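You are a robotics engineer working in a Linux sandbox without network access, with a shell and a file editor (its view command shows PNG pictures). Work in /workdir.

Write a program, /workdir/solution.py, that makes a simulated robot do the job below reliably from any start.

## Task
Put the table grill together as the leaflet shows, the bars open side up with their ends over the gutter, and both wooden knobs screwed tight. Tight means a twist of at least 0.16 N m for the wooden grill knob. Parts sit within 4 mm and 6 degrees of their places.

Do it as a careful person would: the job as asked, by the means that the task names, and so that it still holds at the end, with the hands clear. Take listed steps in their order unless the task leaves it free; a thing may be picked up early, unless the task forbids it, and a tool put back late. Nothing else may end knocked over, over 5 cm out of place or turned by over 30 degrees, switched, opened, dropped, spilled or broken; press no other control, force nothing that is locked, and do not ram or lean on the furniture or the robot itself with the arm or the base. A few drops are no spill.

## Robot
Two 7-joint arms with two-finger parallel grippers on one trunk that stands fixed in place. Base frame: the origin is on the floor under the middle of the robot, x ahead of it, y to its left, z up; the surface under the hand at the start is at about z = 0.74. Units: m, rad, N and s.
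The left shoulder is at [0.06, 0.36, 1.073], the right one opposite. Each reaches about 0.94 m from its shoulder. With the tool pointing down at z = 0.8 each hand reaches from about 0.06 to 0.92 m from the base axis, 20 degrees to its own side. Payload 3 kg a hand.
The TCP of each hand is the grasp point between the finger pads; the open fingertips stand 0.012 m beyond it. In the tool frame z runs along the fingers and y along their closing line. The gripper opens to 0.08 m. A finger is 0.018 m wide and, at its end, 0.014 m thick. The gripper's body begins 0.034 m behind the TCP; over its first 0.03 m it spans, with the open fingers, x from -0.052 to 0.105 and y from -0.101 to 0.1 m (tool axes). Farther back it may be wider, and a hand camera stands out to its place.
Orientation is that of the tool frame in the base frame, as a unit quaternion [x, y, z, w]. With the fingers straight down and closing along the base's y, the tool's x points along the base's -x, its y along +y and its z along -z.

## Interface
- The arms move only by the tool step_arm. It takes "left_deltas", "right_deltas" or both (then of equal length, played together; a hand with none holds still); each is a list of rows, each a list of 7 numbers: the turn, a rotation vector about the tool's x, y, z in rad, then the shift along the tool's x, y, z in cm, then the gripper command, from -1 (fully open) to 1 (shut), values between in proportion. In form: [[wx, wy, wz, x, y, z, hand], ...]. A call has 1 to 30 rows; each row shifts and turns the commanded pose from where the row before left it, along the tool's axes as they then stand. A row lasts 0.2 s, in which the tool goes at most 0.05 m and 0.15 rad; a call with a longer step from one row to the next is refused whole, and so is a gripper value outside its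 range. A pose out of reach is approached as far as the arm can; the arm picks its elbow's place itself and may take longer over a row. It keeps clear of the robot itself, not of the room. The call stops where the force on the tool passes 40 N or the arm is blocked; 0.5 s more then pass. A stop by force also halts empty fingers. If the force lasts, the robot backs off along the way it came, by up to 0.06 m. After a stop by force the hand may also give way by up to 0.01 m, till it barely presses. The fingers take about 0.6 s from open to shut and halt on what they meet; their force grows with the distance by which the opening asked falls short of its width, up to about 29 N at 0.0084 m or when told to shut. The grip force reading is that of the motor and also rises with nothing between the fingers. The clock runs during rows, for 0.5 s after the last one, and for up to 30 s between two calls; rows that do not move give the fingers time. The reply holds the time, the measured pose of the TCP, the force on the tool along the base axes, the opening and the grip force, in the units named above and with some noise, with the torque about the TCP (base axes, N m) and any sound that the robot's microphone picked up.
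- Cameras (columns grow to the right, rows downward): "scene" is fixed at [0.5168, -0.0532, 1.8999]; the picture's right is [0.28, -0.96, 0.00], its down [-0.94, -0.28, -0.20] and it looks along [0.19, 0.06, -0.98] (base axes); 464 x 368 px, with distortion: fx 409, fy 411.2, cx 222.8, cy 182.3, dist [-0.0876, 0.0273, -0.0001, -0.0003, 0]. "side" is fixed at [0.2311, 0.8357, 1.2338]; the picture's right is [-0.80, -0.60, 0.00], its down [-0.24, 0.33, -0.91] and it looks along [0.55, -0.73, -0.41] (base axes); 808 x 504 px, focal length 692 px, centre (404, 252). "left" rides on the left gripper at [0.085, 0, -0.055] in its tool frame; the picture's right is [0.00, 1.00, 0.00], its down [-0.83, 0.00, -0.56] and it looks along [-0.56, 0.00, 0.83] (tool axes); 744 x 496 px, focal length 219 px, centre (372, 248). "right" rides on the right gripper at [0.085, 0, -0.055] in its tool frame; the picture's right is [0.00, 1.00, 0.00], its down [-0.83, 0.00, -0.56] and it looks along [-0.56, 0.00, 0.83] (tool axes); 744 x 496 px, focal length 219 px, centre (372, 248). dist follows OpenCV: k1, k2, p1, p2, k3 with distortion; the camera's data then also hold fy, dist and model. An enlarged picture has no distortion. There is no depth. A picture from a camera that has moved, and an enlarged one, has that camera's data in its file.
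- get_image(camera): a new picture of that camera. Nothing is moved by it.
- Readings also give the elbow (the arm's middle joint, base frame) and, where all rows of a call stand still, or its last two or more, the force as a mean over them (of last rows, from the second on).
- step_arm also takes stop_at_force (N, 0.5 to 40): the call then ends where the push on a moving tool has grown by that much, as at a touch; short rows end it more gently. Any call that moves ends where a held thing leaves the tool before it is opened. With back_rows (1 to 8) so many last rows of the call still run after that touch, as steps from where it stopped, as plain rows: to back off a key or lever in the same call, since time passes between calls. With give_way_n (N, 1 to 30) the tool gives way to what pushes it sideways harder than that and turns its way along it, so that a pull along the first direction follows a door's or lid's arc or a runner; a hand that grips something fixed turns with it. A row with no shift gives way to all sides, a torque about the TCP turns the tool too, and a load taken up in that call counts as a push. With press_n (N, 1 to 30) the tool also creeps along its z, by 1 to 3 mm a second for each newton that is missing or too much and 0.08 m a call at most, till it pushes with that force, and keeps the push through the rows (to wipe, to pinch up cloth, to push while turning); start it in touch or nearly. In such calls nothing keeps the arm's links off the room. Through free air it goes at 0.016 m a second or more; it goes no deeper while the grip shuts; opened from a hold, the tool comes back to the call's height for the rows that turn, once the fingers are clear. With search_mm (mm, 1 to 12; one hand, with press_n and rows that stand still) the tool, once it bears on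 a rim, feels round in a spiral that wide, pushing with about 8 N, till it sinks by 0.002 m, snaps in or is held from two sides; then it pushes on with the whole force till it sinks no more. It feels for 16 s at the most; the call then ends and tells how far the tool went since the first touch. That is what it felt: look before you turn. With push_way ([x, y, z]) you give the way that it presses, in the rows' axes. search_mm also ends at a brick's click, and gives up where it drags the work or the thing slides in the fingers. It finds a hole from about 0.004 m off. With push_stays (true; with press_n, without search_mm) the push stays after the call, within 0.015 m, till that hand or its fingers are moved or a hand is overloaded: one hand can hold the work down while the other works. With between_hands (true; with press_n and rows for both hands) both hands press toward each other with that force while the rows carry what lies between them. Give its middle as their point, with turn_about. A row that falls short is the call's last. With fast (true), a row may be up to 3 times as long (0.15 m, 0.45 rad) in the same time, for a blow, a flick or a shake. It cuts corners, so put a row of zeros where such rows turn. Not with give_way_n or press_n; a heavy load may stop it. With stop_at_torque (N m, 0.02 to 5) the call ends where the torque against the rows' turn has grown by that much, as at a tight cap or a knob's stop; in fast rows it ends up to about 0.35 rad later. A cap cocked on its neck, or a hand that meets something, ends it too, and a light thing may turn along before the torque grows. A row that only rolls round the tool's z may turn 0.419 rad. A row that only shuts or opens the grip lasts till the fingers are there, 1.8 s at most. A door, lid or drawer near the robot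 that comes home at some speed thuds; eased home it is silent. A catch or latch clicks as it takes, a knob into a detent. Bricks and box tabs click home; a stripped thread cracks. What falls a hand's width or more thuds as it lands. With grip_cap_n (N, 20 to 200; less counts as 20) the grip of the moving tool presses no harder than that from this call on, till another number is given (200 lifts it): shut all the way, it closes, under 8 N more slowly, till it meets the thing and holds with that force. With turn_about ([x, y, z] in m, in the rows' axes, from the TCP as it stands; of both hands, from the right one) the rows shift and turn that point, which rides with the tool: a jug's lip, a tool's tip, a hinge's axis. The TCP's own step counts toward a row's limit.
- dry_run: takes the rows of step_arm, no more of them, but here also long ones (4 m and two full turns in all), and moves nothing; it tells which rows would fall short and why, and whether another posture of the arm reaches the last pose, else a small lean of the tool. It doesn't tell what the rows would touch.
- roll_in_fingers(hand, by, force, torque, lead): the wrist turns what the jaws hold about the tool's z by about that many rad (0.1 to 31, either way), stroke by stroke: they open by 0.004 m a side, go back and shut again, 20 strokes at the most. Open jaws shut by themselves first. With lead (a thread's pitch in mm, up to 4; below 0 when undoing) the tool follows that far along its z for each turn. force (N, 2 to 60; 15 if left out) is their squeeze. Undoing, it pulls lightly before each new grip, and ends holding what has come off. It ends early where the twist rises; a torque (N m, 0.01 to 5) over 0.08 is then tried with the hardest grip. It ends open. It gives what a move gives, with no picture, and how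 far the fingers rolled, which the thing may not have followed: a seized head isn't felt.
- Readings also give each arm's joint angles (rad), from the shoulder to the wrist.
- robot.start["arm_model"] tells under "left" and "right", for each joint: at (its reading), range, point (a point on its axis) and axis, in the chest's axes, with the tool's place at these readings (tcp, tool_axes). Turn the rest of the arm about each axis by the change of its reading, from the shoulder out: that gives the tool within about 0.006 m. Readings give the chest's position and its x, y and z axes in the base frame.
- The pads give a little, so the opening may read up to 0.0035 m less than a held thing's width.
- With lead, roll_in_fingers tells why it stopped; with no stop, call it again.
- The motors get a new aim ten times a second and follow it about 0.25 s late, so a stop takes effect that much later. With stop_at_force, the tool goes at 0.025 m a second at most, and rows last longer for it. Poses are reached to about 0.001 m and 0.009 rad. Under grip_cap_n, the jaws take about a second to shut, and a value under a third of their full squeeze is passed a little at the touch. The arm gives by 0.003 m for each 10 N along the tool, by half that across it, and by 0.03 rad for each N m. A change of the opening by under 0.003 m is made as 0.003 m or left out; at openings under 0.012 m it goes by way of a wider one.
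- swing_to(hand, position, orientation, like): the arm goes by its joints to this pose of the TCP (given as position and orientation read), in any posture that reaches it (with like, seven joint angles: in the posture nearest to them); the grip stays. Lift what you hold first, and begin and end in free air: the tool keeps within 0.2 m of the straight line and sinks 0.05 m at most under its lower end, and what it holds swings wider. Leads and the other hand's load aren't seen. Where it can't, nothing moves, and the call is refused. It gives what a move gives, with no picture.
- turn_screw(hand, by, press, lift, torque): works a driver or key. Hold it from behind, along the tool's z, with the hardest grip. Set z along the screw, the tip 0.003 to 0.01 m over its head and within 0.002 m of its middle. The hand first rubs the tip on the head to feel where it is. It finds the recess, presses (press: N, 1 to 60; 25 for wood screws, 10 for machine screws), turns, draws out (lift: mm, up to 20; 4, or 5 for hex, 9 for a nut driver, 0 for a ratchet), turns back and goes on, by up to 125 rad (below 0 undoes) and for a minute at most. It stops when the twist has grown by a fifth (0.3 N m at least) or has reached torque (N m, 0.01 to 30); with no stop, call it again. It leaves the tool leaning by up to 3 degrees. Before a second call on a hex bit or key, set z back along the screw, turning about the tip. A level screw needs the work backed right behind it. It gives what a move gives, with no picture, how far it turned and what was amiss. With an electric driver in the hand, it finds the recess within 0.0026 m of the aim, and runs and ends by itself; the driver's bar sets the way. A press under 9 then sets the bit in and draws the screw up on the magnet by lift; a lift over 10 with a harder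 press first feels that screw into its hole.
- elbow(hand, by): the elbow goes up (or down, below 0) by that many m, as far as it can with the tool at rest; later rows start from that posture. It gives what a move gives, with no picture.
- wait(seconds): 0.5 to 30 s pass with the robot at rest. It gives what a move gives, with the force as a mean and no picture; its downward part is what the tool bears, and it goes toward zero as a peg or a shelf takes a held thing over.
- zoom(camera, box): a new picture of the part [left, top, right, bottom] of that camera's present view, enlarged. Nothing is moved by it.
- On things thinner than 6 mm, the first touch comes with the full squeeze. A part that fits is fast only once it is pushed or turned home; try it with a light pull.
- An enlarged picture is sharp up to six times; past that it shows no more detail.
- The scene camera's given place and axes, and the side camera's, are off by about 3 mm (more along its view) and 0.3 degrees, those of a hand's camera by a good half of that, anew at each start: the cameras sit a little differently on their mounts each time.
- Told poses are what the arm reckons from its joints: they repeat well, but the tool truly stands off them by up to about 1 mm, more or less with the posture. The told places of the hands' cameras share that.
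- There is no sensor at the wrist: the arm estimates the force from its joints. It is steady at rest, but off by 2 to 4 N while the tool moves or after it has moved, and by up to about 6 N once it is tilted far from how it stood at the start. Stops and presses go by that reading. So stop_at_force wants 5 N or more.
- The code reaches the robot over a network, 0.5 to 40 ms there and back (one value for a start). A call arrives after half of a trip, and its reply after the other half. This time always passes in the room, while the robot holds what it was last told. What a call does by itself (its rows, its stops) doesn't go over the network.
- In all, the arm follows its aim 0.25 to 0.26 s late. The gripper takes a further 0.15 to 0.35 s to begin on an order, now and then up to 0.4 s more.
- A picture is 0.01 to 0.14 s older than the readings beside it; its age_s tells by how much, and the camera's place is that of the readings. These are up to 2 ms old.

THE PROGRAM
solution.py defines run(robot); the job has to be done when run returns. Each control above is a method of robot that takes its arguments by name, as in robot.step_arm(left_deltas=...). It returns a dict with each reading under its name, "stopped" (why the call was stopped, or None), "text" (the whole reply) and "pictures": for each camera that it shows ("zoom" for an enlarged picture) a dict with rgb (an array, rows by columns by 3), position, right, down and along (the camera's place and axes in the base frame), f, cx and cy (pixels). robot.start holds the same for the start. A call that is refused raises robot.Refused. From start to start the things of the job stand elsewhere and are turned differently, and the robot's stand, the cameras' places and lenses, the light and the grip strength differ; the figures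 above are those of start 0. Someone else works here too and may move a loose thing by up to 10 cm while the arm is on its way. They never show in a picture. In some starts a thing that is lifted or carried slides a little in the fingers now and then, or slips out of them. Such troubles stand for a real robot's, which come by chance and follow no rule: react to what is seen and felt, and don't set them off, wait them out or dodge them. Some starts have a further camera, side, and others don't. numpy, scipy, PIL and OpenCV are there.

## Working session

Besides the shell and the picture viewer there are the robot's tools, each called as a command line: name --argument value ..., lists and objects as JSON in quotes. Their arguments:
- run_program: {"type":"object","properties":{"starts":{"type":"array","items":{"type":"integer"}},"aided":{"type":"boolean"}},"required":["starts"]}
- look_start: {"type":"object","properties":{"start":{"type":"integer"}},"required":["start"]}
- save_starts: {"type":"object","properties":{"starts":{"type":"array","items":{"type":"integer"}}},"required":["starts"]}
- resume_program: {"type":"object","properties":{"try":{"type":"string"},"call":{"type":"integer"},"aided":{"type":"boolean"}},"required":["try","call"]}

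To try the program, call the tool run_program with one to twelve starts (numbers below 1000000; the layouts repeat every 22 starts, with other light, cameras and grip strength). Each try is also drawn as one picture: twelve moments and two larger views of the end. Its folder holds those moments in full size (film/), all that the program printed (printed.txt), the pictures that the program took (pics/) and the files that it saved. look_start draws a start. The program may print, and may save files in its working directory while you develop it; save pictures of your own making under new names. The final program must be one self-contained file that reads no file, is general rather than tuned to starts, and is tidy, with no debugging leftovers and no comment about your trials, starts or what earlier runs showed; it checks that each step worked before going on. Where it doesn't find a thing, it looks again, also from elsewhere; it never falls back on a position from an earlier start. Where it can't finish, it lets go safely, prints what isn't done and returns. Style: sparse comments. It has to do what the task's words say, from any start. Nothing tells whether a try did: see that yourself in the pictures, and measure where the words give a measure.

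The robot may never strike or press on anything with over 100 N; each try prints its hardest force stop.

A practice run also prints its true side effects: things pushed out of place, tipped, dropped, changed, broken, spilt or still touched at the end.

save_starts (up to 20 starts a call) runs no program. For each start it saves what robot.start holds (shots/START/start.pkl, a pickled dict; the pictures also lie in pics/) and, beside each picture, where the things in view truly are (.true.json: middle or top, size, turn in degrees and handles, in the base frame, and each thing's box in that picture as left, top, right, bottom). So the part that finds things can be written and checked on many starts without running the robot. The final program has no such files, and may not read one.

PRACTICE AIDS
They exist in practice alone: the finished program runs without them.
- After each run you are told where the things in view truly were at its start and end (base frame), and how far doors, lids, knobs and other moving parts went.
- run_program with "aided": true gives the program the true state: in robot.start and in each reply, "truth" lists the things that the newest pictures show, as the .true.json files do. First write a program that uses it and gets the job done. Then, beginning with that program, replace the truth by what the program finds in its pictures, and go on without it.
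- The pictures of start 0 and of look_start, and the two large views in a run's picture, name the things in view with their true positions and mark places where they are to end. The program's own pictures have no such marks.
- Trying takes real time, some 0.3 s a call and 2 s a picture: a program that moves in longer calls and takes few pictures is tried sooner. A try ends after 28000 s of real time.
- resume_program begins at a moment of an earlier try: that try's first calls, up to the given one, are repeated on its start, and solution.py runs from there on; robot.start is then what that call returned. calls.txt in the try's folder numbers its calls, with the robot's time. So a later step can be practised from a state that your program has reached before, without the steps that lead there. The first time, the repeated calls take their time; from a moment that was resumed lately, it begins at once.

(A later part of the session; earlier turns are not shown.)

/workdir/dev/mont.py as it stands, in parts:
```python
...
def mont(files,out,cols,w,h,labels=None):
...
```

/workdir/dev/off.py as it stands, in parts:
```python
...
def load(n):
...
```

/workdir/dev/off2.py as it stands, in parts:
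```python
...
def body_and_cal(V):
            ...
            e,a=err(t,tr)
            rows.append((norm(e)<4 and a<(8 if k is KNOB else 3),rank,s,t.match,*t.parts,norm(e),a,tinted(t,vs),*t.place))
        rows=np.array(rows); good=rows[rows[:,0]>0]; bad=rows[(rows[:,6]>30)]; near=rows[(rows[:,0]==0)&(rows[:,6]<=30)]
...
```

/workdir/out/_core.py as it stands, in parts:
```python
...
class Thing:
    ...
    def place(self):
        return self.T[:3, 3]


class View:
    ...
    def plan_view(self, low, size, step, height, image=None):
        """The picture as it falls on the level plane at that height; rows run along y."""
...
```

```bash
cd /workdir/dev; sed -i 's/rows.append((norm(e)<4 and/rows.append((norm(e[:2])<5.5 and abs(e[2])<7 and/' off2.py; (python3 off2.py 0 1 2 3 4 7 8 > ../out/a.txt; mv ../out/det.pkl ../out/det1.pkl) & sleep 3; python3 off2.py 9 11 12 14 16 17 20 > ../out/b.txt; wait; cat ../out/a.txt ../out/b.txt | cut -c1-90 | grep -v '^[0-9]' | sort -s -k1,1 | sed 's/ t .*//'
```

```text
   bar    4/6 scan 0.32|0.37 match 0.47|0.31|near 0.48 tint 0.52|0.83 err 7.0
   bar    6/6 scan 0.35|0.43 match 0.20|0.37|near 0.22 tint 0.78|0.79 err 6.5
   bar    6/6 scan 0.40|0.40 match 0.40|0.25|near 0.27 tint 0.74|0.85 err 3.3
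   bar    6/6 scan 0.31|0.41 match 0.41|0.29|near 0.00 tint 0.67|0.84 err 3.7
   bar    6/6 scan 0.36|0.49 match 0.40|0.34|near 0.27 tint 0.69|0.82 err 1.9
   bar    4/6 scan 0.38|0.48 match 0.41|0.36|near 0.55 tint 0.76|0.85 err 5.3
   bar    4/6 scan 0.36|0.36 match 0.49|0.35|near 0.45 tint 0.68|0.80 err 2.2
   bar    5/6 scan 0.33|0.41 match 0.39|0.32|near 0.42 tint 0.78|0.84 err 3.5
   bar    6/6 scan 0.35|0.39 match 0.44|0.40|near 0.16 tint 0.64|0.85 err 5.5
   bar    6/6 scan 0.33|0.37 match 0.19|0.32|near 0.41 tint 0.63|0.81 err 6.3
   bar    5/6 scan 0.31|0.39 match 0.39|0.33|near 0.48 tint 0.76|0.84 err 5.1
   bar    6/6 scan 0.33|0.44 match 0.45|0.37|near 0.23 tint 0.78|0.79 err 2.4
   bar    5/6 scan 0.29|0.37 match 0.42|0.35|near 0.48 tint 0.80|0.90 err 4.5
   bar    5/6 scan 0.33|0.49 match 0.44|0.31|near 0.00 tint 0.69|0.86 err 2.5
   bearer 1/2 scan 0.44|0.42 match 0.44|0.42|near 0.31 tint 0.66|0.60 err 2.3
   bearer 2/2 scan 0.38|0.34 match 0.59|0.39|near 0.00 tint 0.70|0.78 err 1.4
   bearer 2/2 scan 0.37|0.34 match 0.60|0.50|near 0.00 tint 0.65|0.91 err 1.3
   bearer 1/2 scan 0.36|0.42 match 0.56|0.46|near 0.51 tint 0.65|0.65 err 4.4
   bearer 2/2 scan 0.36|0.38 match 0.50|0.40|near 0.49 tint 0.72|0.66 err 3.2
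   bearer 2/2 scan 0.39|0.44 match 0.58|0.39|near 0.00 tint 0.76|0.68 err 0.4
   bearer 2/2 scan 0.34|0.37 match 0.58|0.49|near 0.00 tint 0.67|0.89 err 1.5
   bearer 2/2 scan 0.37|0.32 match 0.53|0.50|near 0.00 tint 0.69|0.85 err 1.3
   bearer 2/2 scan 0.35|0.32 match 0.56|0.47|near 0.00 tint 0.56|0.86 err 1.5
   bearer 2/2 scan 0.35|0.36 match 0.49|0.44|near 0.00 tint 0.72|0.77 err 1.4
   bearer 2/2 scan 0.37|0.40 match 0.48|0.43|near 0.33 tint 0.66|0.62 err 2.3
   bearer 1/2 scan 0.55|0.50 match 0.52|0.40|near 0.44 tint 0.75|0.73 err 2.2
   bearer 2/2 scan 0.37|0.33 match 0.57|0.51|near 0.00 tint 0.75|0.87 err 2.2
   bearer 2/2 scan 0.52|0.47 match 0.64|0.54|near 0.59 tint 0.78|0.73 err 1.0
   brick  4/4 scan 0.56|0.44 match 0.63|0.51|near 0.47 tint 0.81|0.78 err 5.3
   brick  4/4 scan 0.50|0.47 match 0.65|0.55|near 0.54 tint 0.93|0.86 err 3.3
   brick  4/4 scan 0.41|0.43 match 0.62|0.44|near 0.38 tint 0.93|0.84 err 4.1
   brick  4/4 scan 0.35|0.42 match 0.58|0.37|near 0.37 tint 0.91|0.74 err 4.9
   brick  4/4 scan 0.47|0.45 match 0.64|0.40|near 0.40 tint 0.92|0.80 err 4.6
   brick  3/4 scan 0.56|0.43 match 0.56|0.49|near 0.62 tint 0.93|0.82 err 8.2
   brick  4/4 scan 0.40|0.49 match 0.60|0.44|near 0.42 tint 0.89|0.87 err 7.1
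   brick  4/4 scan 0.37|0.44 match 0.62|0.45|near 0.40 tint 0.92|0.81 err 5.9
   brick  4/4 scan 0.41|0.48 match 0.66|0.40|near 0.40 tint 0.88|0.86 err 6.7
   brick  4/4 scan 0.39|0.45 match 0.53|0.45|near 0.39 tint 0.93|0.82 err 4.8
   brick  4/4 scan 0.40|0.42 match 0.61|0.53|near 0.47 tint 0.93|0.79 err 4.2
   brick  4/4 scan 0.51|0.40 match 0.65|0.35|near 0.41 tint 0.90|0.79 err 4.8
   brick  3/4 scan 0.38|0.39 match 0.51|0.49|near 0.72 tint 0.94|0.90 err 6.1
   brick  4/4 scan 0.49|0.47 match 0.59|0.48|near 0.43 tint 0.91|0.80 err 4.8
   gutter 0/1 scan 0.00|0.36 match 0.00|0.30|near 0.37 tint 0.00|0.64 err 0.0
   gutter 1/1 scan 0.35|0.27 match 0.45|0.26|near 0.35 tint 0.77|0.81 err 1.8
   gutter 1/1 scan 0.39|0.35 match 0.48|0.29|near 0.29 tint 0.81|0.40 err 1.9
   gutter 1/1 scan 0.42|0.34 match 0.42|0.22|near 0.26 tint 0.79|0.77 err 2.8
   gutter 1/1 scan 0.47|0.32 match 0.29|0.21|near 0.31 tint 0.73|0.69 err 4.5
   gutter 1/1 scan 0.41|0.33 match 0.36|0.26|near 0.36 tint 0.82|0.78 err 3.7
   gutter 1/1 scan 0.32|0.31 match 0.38|0.31|near 0.00 tint 0.75|0.73 err 2.1
   gutter 1/1 scan 0.29|0.32 match 0.37|0.24|near 0.31 tint 0.78|0.52 err 3.8
   gutter 1/1 scan 0.27|0.29 match 0.44|0.32|near 0.32 tint 0.58|0.46 err 1.2
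   gutter 1/1 scan 0.41|0.38 match 0.45|0.33|near 0.24 tint 0.81|0.66 err 1.0
   gutter 1/1 scan 0.36|0.31 match 0.29|0.25|near 0.27 tint 0.82|0.75 err 5.4
   gutter 1/1 scan 0.51|0.34 match 0.45|0.27|near 0.35 tint 0.73|0.73 err 2.4
   gutter 1/1 scan 0.30|0.27 match 0.43|0.15|near 0.24 tint 0.63|0.87 err 3.0
   gutter 1/1 scan 0.52|0.36 match 0.47|0.28|near 0.31 tint 0.76|0.87 err 1.6
   knob   2/2 scan 0.28|0.14 match 0.57|0.37|near 0.32 tint 0.46|0.21 err 2.5
   knob   2/2 scan 0.26|0.16 match 0.55|0.31|near 0.24 tint 0.60|0.18 err 3.1
   knob   2/2 scan 0.35|0.17 match 0.52|0.32|near 0.31 tint 0.43|0.16 err 5.0
   knob   0/2 scan 0.00|0.14 match 0.00|0.30|near 0.54 tint 0.00|0.23 err 0.0
   knob   2/2 scan 0.27|0.16 match 0.49|0.30|near 0.34 tint 0.46|0.32 err 3.4
   knob   0/2 scan 0.00|0.17 match 0.00|0.37|near 0.59 tint 0.00|0.39 err 0.0
   knob   2/2 scan 0.12|0.16 match 0.53|0.35|near 0.40 tint 0.46|0.23 err 3.2
   knob   1/2 scan 0.45|0.15 match 0.60|0.29|near 0.55 tint 0.58|0.19 err 0.8
   knob   2/2 scan 0.16|0.17 match 0.53|0.26|near 0.48 tint 0.59|0.21 err 0.6
   knob   0/2 scan 0.00|0.39 match 0.00|0.32|near 0.59 tint 0.00|0.25 err 0.0
   knob   0/2 scan 0.00|0.17 match 0.00|0.31|near 0.62 tint 0.00|0.32 err 0.0
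   knob   0/2 scan 0.00|0.21 match 0.00|0.32|near 0.63 tint 0.00|0.28 err 0.0
   knob   2/2 scan 0.38|0.20 match 0.59|0.32|near 0.38 tint 0.52|0.26 err 2.2
   knob   2/2 scan 0.27|0.28 match 0.49|0.34|near 0.37 tint 0.43|0.39 err 1.2
```

```bash
cd /workdir/dev; cat > t.py <<'E'
from off2 import *
ims=[]
for n in (1,2,4,11,12,20):
    V,tr,fix=load(n); sc=V['scene']; b,ms=body_and_cal(V)
    br=min((u for u in tr if u.kind is BRICK),key=lambda u:u.place[1]); lo=np.array([540,br.place[1]-300]); best=[]
    for h in range(780,900,4):
        A,B=[v.plan_view(lo+[100,140],(200,110),1,h)[...,1] for v in (sc,V['topr'])]; A,B=[cv2.Sobel(x,-1,0,1) for x in (A,B)]
        best.append((np.sum(A*B)/np.sqrt(np.sum(A*A)*np.sum(B*B)),h))
    print(n,sorted(best)[-3:],br.place); h=max(best)[1]
    im=np.ascontiguousarray((sc.plan_view(lo,(420,340),1,h,sc.rgb)//2+V['topr'].plan_view(lo,(420,340),1,h,V['topr'].rgb)//2)[...,::-1]); cv2.line(im,(0,199),(420,199),(0,255,0),1); ims.append(im)
mont(ims,'../out/m1.png',3,504,408)
E
python3 t.py
```

```text
1 [(np.float32(0.65968764), 820), (np.float32(0.7650402), 828), (np.float32(0.8129396), 824)] [ 728. -408.  763.]
2 [(np.float32(0.3312042), 816), (np.float32(0.48358572), 824), (np.float32(0.66315067), 820)] [ 678. -358.  763.]
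4 [(np.float32(0.027917156), 796), (np.float32(0.029626431), 832), (np.float32(nan), 896)] [ 678. -558.  763.]
11 [(np.float32(0.040757384), 860), (np.float32(0.08361736), 832), (np.float32(nan), 896)] [ 683. -560.  763.]
12 [(np.float32(0.09908175), 832), (np.float32(0.37416285), 840), (np.float32(0.38093412), 836)] [ 655. -460.  763.]
20 [(np.float32(0.03483384), 868), (np.float32(0.0650942), 828), (np.float32(0.18205734), 832)] [ 670. -515.  763.]/workdir/dev/t.py:8: RuntimeWarning: invalid value encountered in scalar divide
  best.append((np.sum(A*B)/np.sqrt(np.sum(A*A)*np.sum(B*B)),h))
```

View /workdir/out/m1.png

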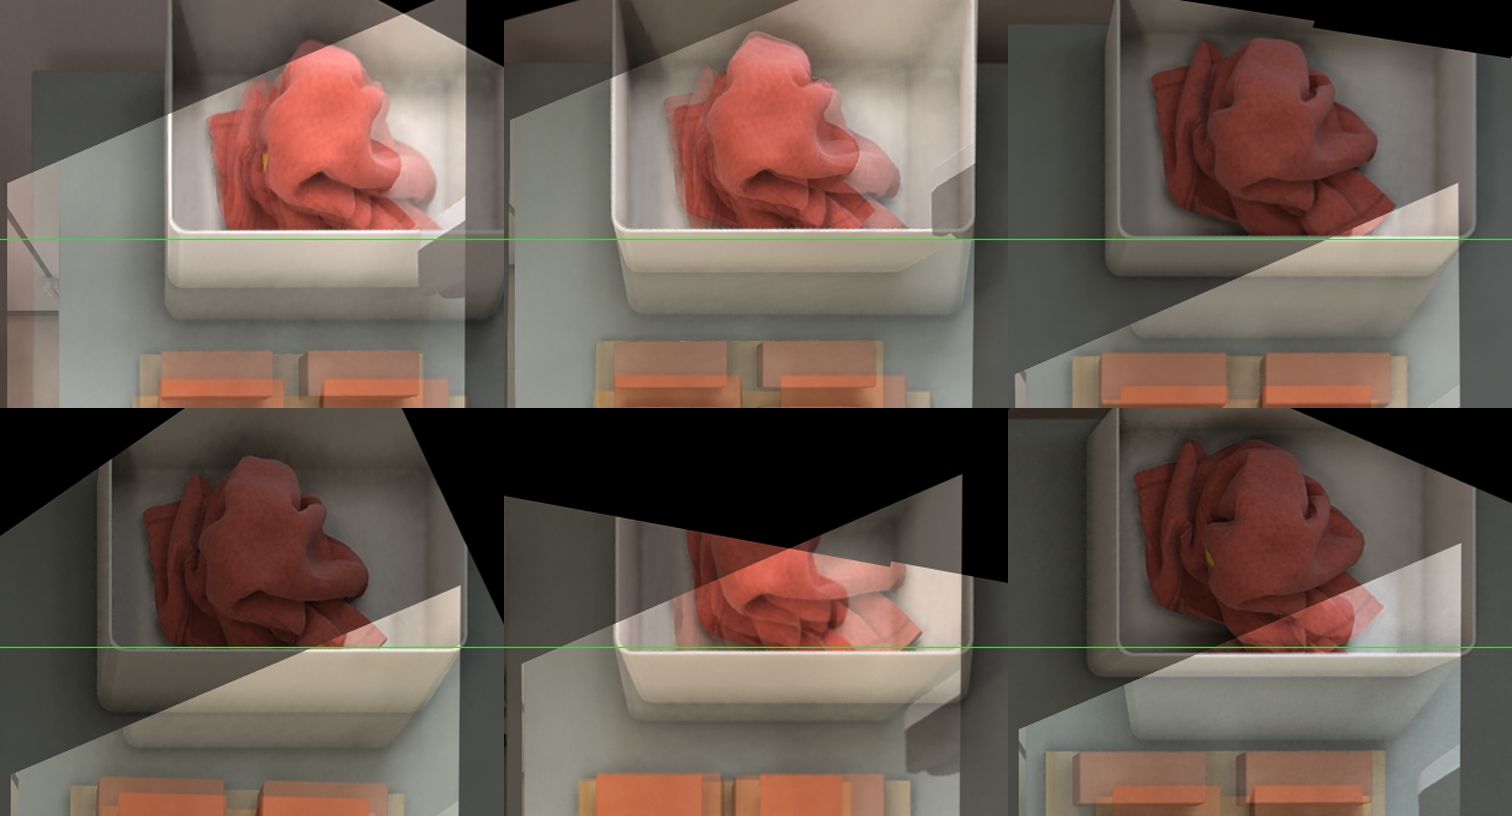

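```bash
cd /workdir && ls -la . src dev && cat src/00_head.py src/10_shapes.py
```

```text
.:
total 48
drwxr-xr-x  9 agent agent 4096 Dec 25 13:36 .
drwxr-xr-x 22 root  root  4096 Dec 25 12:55 ..
drwxr-xr-x  2 agent agent 4096 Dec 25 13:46 dev
drwxr-xr-x  2 agent agent 4096 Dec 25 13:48 out
drwxr-xr-x  2 agent agent 4096 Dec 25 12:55 pics
drwxr-xr-x 22 agent agent 4096 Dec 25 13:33 runs
drwxr-xr-x 28 agent agent 4096 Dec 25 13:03 shots
-rw-r--r--  1 agent agent 4441 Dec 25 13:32 solution.py
drwxr-xr-x  2 agent agent 4096 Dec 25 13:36 src
drwxr-xr-x  3 agent agent 4096 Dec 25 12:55 start0

dev:
total 76
drwxr-xr-x 2 agent agent 4096 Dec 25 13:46 .
drwxr-xr-x 9 agent agent 4096 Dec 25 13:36 ..
-rw-r--r-- 1 agent agent  410 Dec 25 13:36 build.py
-rw-r--r-- 1 agent agent  976 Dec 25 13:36 core.py
-rw-r--r-- 1 agent agent 2151 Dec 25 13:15 fit_body.py
-rw-r--r-- 1 agent agent 1122 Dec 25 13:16 fit_body2.py
-rw-r--r-- 1 agent agent 2588 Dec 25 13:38 fit_pad.py
-rw-r--r-- 1 agent agent 2611 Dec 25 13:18 fit_parts.py
-rw-r--r-- 1 agent agent 3985 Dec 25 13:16 fitgeo.py
-rw-r--r-- 1 agent agent 3339 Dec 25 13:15 geo0.py
-rw-r--r-- 1 agent agent  856 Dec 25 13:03 mont.py
-rw-r--r-- 1 agent agent 2717 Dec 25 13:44 off.py
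-rw-r--r-- 1 agent agent 3289 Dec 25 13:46 off2.py
-rw-r--r-- 1 agent agent 2212 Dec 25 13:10 probe_lib.py
-rw-r--r-- 1 agent agent  779 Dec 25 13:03 summ.py
-rw-r--r-- 1 agent agent  660 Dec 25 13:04 summ2.py
-rw-r--r-- 1 agent agent  243 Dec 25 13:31 sv.py
-rw-r--r-- 1 agent agent  744 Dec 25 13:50 t.py
-rw-r--r-- 1 agent agent 2499 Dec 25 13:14 tri.py

src:
total 44
drwxr-xr-x 2 agent agent  4096 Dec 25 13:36 .
drwxr-xr-x 9 agent agent  4096 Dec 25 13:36 ..
-rw-r--r-- 1 agent agent  1849 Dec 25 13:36 00_head.py
-rw-r--r-- 1 agent agent 10242 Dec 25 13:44 10_shapes.py
-rw-r--r-- 1 agent agent 16743 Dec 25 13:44 20_vision.py
"""Assembles the table grill. Lengths are in mm, angles in degrees, poses are 4 x 4 matrices."""
import functools
import itertools

import cv2
import numpy as np
from numpy.lib.stride_tricks import sliding_window_view
from scipy.spatial import ConvexHull
from scipy.spatial.transform import Rotation

cv2.setNumThreads(1)
RANDOM = np.random.default_rng(0)
norm = np.linalg.norm
inv = np.linalg.inv


# ---------------------------------------------------------------- poses

def pose(place=(0, 0, 0), axes=np.eye(3)):
    T = np.eye(4)
    T[:3, :3], T[:3, 3] = axes, place
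    return T


def shift(x=0, y=0, z=0):
    return pose((x, y, z))


def turn(axis, degrees):
    i, j = {'x': (1, 2), 'y': (2, 0), 'z': (0, 1)}[axis]
    c, s = np.cos(np.radians(degrees)), np.sin(np.radians(degrees))
    T = np.eye(4)
    T[i, i], T[i, j], T[j, i], T[j, j] = c, -s, s, c
    return T


def apply(T, points):
    return points @ T[:3, :3].T + T[:3, 3]


def nudged(T, step):
    """T shifted and turned (in rad) about its own origin, along the base axes."""
    return pose(T[:3, 3] + step[:3], Rotation.from_rotvec(step[3:]).as_matrix() @ T[:3, :3])


def step_between(A, B):
    return np.r_[B[:3, 3] - A[:3, 3], Rotation.from_matrix(B[:3, :3] @ A[:3, :3].T).as_rotvec()]


def gap(A, B):
    step = step_between(A, B)
    return norm(step[:3]), np.degrees(norm(step[3:]))


def heading(direction):
    return np.degrees(np.arctan2(direction[1], direction[0]))


def wrap(degrees):
    return (degrees + 180) % 360 - 180


def unit(v):
    return v / np.maximum(norm(v, axis=-1, keepdims=True), 1e-9)


def spread(shifts, turns, axes=np.eye(3)):
    """Square root of a pose covariance, from deviations along and about the given axes."""
    root = np.zeros((6, 6))
    root[:3, :3], root[3:, 3:] = axes * shifts, axes * np.radians(turns)
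    return root


# ---------------------------------------------------------------- shapes

def box(x, y, z):
    return np.array(list(itertools.product(x, y, z)), float)


def prism(axis, span, outline):
    return np.array([np.insert(np.array(p, float), axis, s) for s in span for p in outline])


def lathe(profile, x=0, y=0, sides=16):
    angles = np.arange(sides) * 2 * np.pi / sides
    return np.array([[x + r * np.cos(a), y + r * np.sin(a), z] for r, z in profile for a in angles])


class Solid:
    """A union of convex pieces, with points sampled along its edges."""

    def __init__(self, pieces, step=4, crease=0.9):
        self.corners = np.vstack(pieces)
        self.radius = norm(self.corners, axis=1).max()
        planes, edges, facets = [], [], []
        for piece in pieces:
            hull = ConvexHull(piece)
            faces = hull.equations
            planes.append(faces[np.unique(faces.round(4), axis=0, return_index=True)[1]])
            facets += zip(piece[hull.simplices], faces[:, :3])
            for face, k in itertools.product(range(len(faces)), range(3)):
                other = hull.neighbors[face, k]
                if other > face and faces[face, :3] @ faces[other, :3] < 0.9999:
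                    a, b = piece[np.delete(hull.simplices[face], k)]
                    count = int(np.ceil(norm(b - a) / step))
                    edges += [[a + (b - a) * (i + .5) / count, unit(b - a), faces[face, :3], faces[other, :3]]
                              for i in range(count)]
        self.planes = np.vstack(planes).astype(np.float32)
        self.first = np.cumsum([0] + [len(p) for p in planes[:-1]])
        points, tangents, left, right = np.array(edges).transpose(1, 0, 2)
        smooth = (left * right).sum(1) > crease
        # An edge that is buried, or lies flat in the union's surface, is no edge.
        covered = sum(self.distance(points + .25 * (np.cos(a) * left + np.sin(a) * np.cross(tangents, left))) < 0
                      for a in (np.arange(24) + .5) * np.pi / 12)
        keep = ((covered != 12) | smooth) & (covered < 24)
        self.points, self.tangents, self.left, self.right, self.smooth = (
            a[keep] for a in (points, tangents, left, right, smooth))
        self.glances = {}
        triangles, normals = (np.array(a) for a in zip(*facets))
        area = norm(np.cross(triangles[:, 1] - triangles[:, 0], triangles[:, 2] - triangles[:, 0]), axis=1)
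        chosen = RANDOM.choice(len(area), 1000, p=area / area.sum())
        spots = np.einsum('ij,ijk->ik', RANDOM.dirichlet((1.5, 1.5, 1.5), len(chosen)), triangles[chosen])
        outside = self.distance(spots + .2 * normals[chosen]) > 0
        self.spots, self.normals = spots[outside], normals[chosen][outside]

    def distance(self, points):
        heights = points.astype(np.float32) @ self.planes[:, :3].T + self.planes[:, 3]
        return np.maximum.reduceat(heights, self.first, axis=1).min(1)

    def hides(self, eye, points, margin=-0.15):
        start = self.planes[:, :3] @ eye.astype(np.float32) + self.planes[:, 3] - np.float32(margin)
        rate = (points - eye).astype(np.float32) @ self.planes[:, :3].T
        cross = -start / np.where(rate == 0, np.float32(1e-9), rate)
        enter = np.maximum.reduceat(np.where(rate < 0, cross, 0), self.first, axis=1)
        leave = np.minimum.reduceat(np.where(rate >= 0, cross, 1), self.first, axis=1)
        return (np.maximum(enter, 0) < np.minimum(leave, 1)).any(1)

    def outline(self, eye, stride=1):
        sight = eye - self.points
        left, right = (sight * self.left).sum(1) > 0, (sight * self.right).sum(1) > 0
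        index = np.flatnonzero(np.where(self.smooth, left != right, left | right))[::stride]
        return index[~self.hides(eye, self.points[index])]

    def top(self, T, count):
        """Points on the faces that look upward in the pose T."""
        return self.spots[self.normals @ T[2, :3] > .6][:count]

    def glance(self, eye, count):
        """A few edge points seen from roughly that side, as many across the long axis as along it."""
        key = tuple(np.round(unit(eye) * 7).astype(int))
        if key not in self.glances:
            self.glances[key] = self.outline(unit(np.array(key, float)) * 700, 1 + len(self.points) // 900)
        index = self.glances[key]
        lengthwise = abs(self.tangents[index, 0]) > .95
        groups = [g for g in (index[lengthwise], index[~lengthwise]) if len(g)]
        return np.concatenate([g[np.linspace(0, len(g) - 1, count // len(groups)).astype(int)] for g in groups])


STUD_U, STUD_TOP, EAR_TOP = 173, 78, 62


def body_pieces():
    """Origin on the table under the middle of the box, x along it, the gutter's brackets toward -y."""
    pieces = [box((-143, 143), (-88, 88), (16, 20))]
    for side in (-1, 1):
        half = [box((140, 143), (-88, 88), (20, 82)),
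                box((143, 192), (-20, 20), (59, EAR_TOP)),
                lathe([(4, EAR_TOP), (4, STUD_TOP - 1), (3, STUD_TOP)], STUD_U),
                box((100, 137), (-123, -88), (42, 46)),
                box((134, 137), (-121, -88), (46, 59)),
                prism(0, (100, 137), [(-119, 46), (-123, 46), (-123, 59), (-122, 59), (-119, 52)])]
        for edge, floor in ((-1, 56), (1, 62)):
            half.append(lathe([(11, 0), (11, 16)], 128, 73 * edge))
            half.append(box((129, 140), (72 * edge - 6.5, 72 * edge + 6.5), (floor - 5.5, floor)))
            for cheek in (-1, 1):
                profile = [(2.5, floor), (6.5, floor), (6.5, 82), (5, 82), (2.5, 75)]
                half.append(prism(0, (129, 140), [(72 * edge + cheek * v, z) for v, z in profile]))
        for pocket, cheek in itertools.product((31.5, 94.5), (-1, 1)):
            profile = [(24, 20), (29, 20), (29, 27), (26, 27)]
            half.append(prism(1, (-45, 45), [(pocket + cheek * u, z) for u, z in profile]))
        pieces += [piece * (side, 1, 1) for piece in half]
        pieces.append(box((-140, 140), (85 * side, 88 * side), (20, 70)))
        profile = [(56.8, 20), (61.3, 20), (61.3, 27), (58.7, 27)]
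        pieces.append(prism(0, (-125, 125), [(side * v, z) for v, z in profile]))
    return pieces


def bearer_pieces():
    notches = (np.arange(6) - 2.5) * 42
    starts = [[(-139, -15), (-139, 15)]] + [[(x, -15), (x, 5), (x + 12.8, 15)] for x in notches]
    ends = [[(x, -15), (x, 5), (x - 12.8, 15)] for x in notches] + [[(139, -15), (139, 15)]]
    return [prism(1, (-2, 2), a + b) for a, b in zip(starts, ends)]


def gutter_pieces():
    pieces = [box((-132, 132), (-14.5, 14.5), (-11, -9.8))]
    for side in (-1, 1):
        pieces.append(box((-132, 132), (13.3 * side, 14.5 * side), (-9.8, 11)))
        pieces.append(box((129 * side, 132 * side), (-13.3, 13.3), (-9.8, 11)))
    return pieces


def bar_pieces():
    flank = [(0, -8.65), (12, .95), (10.5, 1.6), (0, -6.15)]
    wall = [(12, .95), (10.5, 1.6), (10.5, 8.65), (12, 8.65)]
    return [prism(0, (-98, 98), [(side * y, z) for y, z in part]) for side in (-1, 1) for part in (flank, wall)]


def knob_pieces():
    """The axis is x, from the bored neck to the head."""
    profiles = ([(12, -26), (12, -8)], [(12, -8), (16, -.5), (16, 21.5), (11, 26)], [(4.5, -26.3), (4.5, -26)])
    return [lathe(profile, sides=24)[:, [2, 0, 1]] for profile in profiles]


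@functools.lru_cache(None)
def hand_solid(opening):
    pieces = [prism(1, (-101, 101), [(-20, -34), (20, -34), (31, -55), (31, -105), (-31, -105), (-31, -55)]),
              box((-52, -30), (-17, 17), (-90, -38)),
              prism(1, (-16, 16), [(72, -52), (95, -43), (114, -68), (96, -90), (72, -90)]),
              box((30, 80), (-10, 10), (-100, -70)),
              lathe([(46, -105), (46, -260)], sides=8)]
    for side in (-1, 1):
        face = opening / 2
        pieces.append(box((-9, 9), (face * side, (face + 14) * side), (-7, 12)))
        flare = [(3, -7), (15, -7), (27, -25), (27, -34), (10, -34)]
        pieces.append(prism(0, (-10, 10), [((face + y) * side, z) for y, z in flare]))
    return Solid(pieces, step=14)


class FingerPads:
    """The edges of the open finger pads that the hand's own camera sees."""
    radius = 55

    def __init__(self):
        x, root, tip = 8.74, -6.23, 8.82
        lines = [((x, 41, tip), (x, 53, tip)), ((x, 49.43, -5), (x, 49.43, 8)), ((x, 54.24, -3), (x, 54.24, 8)),
                 ((x, 41, root), (x, 48, root)), ((-x, 41, root), (-x, 48, root)), ((8, 48.47, root), (-8, 48.47, root))]
        lines += [((s * 8, 40, root), (s * 4, 40, root)) for s in (-1, 1)]
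        lines += [((s * x, 40, -6), (s * x, 40, -1)) for s in (-1, 1)]
        lines = np.array(lines)
        lines = np.r_[lines, lines * (1, -1, 1)]
        self.points = np.vstack([np.linspace(a, b, 8) for a, b in lines])
        self.tangents = np.repeat(unit(lines[:, 1] - lines[:, 0]), 8, axis=0)
        self.solid = self

    def outline(self, eye, stride=1):
        return np.arange(len(self.points))


class Kind:
    """twins: turns that leave it the same; rests: ways it can lie, the usual first; tint: see likeness()."""

    def __init__(self, name, solid, count, twins, rests, tint):
        self.name, self.solid, self.count, self.twins, self.tint = name, solid, count, twins, tint
        self.rests = [shift(z=-apply(R, solid.corners)[:, 2].min()) @ R for R in rests]


LEVEL = np.eye(4)
END_FOR_END = [LEVEL, turn('z', 180)]
TABLE_TINT, STEEL_TINT = (0, 0, .035), (.09, -.01, .05)
BODY = Kind('body', Solid(body_pieces(), 6), 1, [LEVEL], [LEVEL], (.065, .045, .05))
BRICK = Kind('brick', Solid([box((-55, 55), (-22.5, 22.5), (-12.5, 12.5))], 3), 4,
             END_FOR_END + [turn('x', 180), turn('y', 180)], [LEVEL, turn('x', 90)], (.56, -.28, .09))
BEARER = Kind('bearer', Solid(bearer_pieces(), 3), 2, END_FOR_END, [LEVEL, turn('x', 90)], (.11, -.03, .06))
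GUTTER = Kind('gutter', Solid(gutter_pieces(), 3), 1, END_FOR_END,
              [LEVEL, turn('x', 90), turn('x', 180)], STEEL_TINT)
BAR = Kind('bar', Solid(bar_pieces(), 3), 6, END_FOR_END, [LEVEL, turn('x', 38.7), turn('x', 180)], STEEL_TINT)
KNOB = Kind('knob', Solid(knob_pieces(), 2.5, crease=.6), 2, [LEVEL],
            [LEVEL, turn('y', -90), turn('y', 90)], (.41, -.3, .075))
PARTS = [BRICK, BEARER, GUTTER, BAR, KNOB]
```

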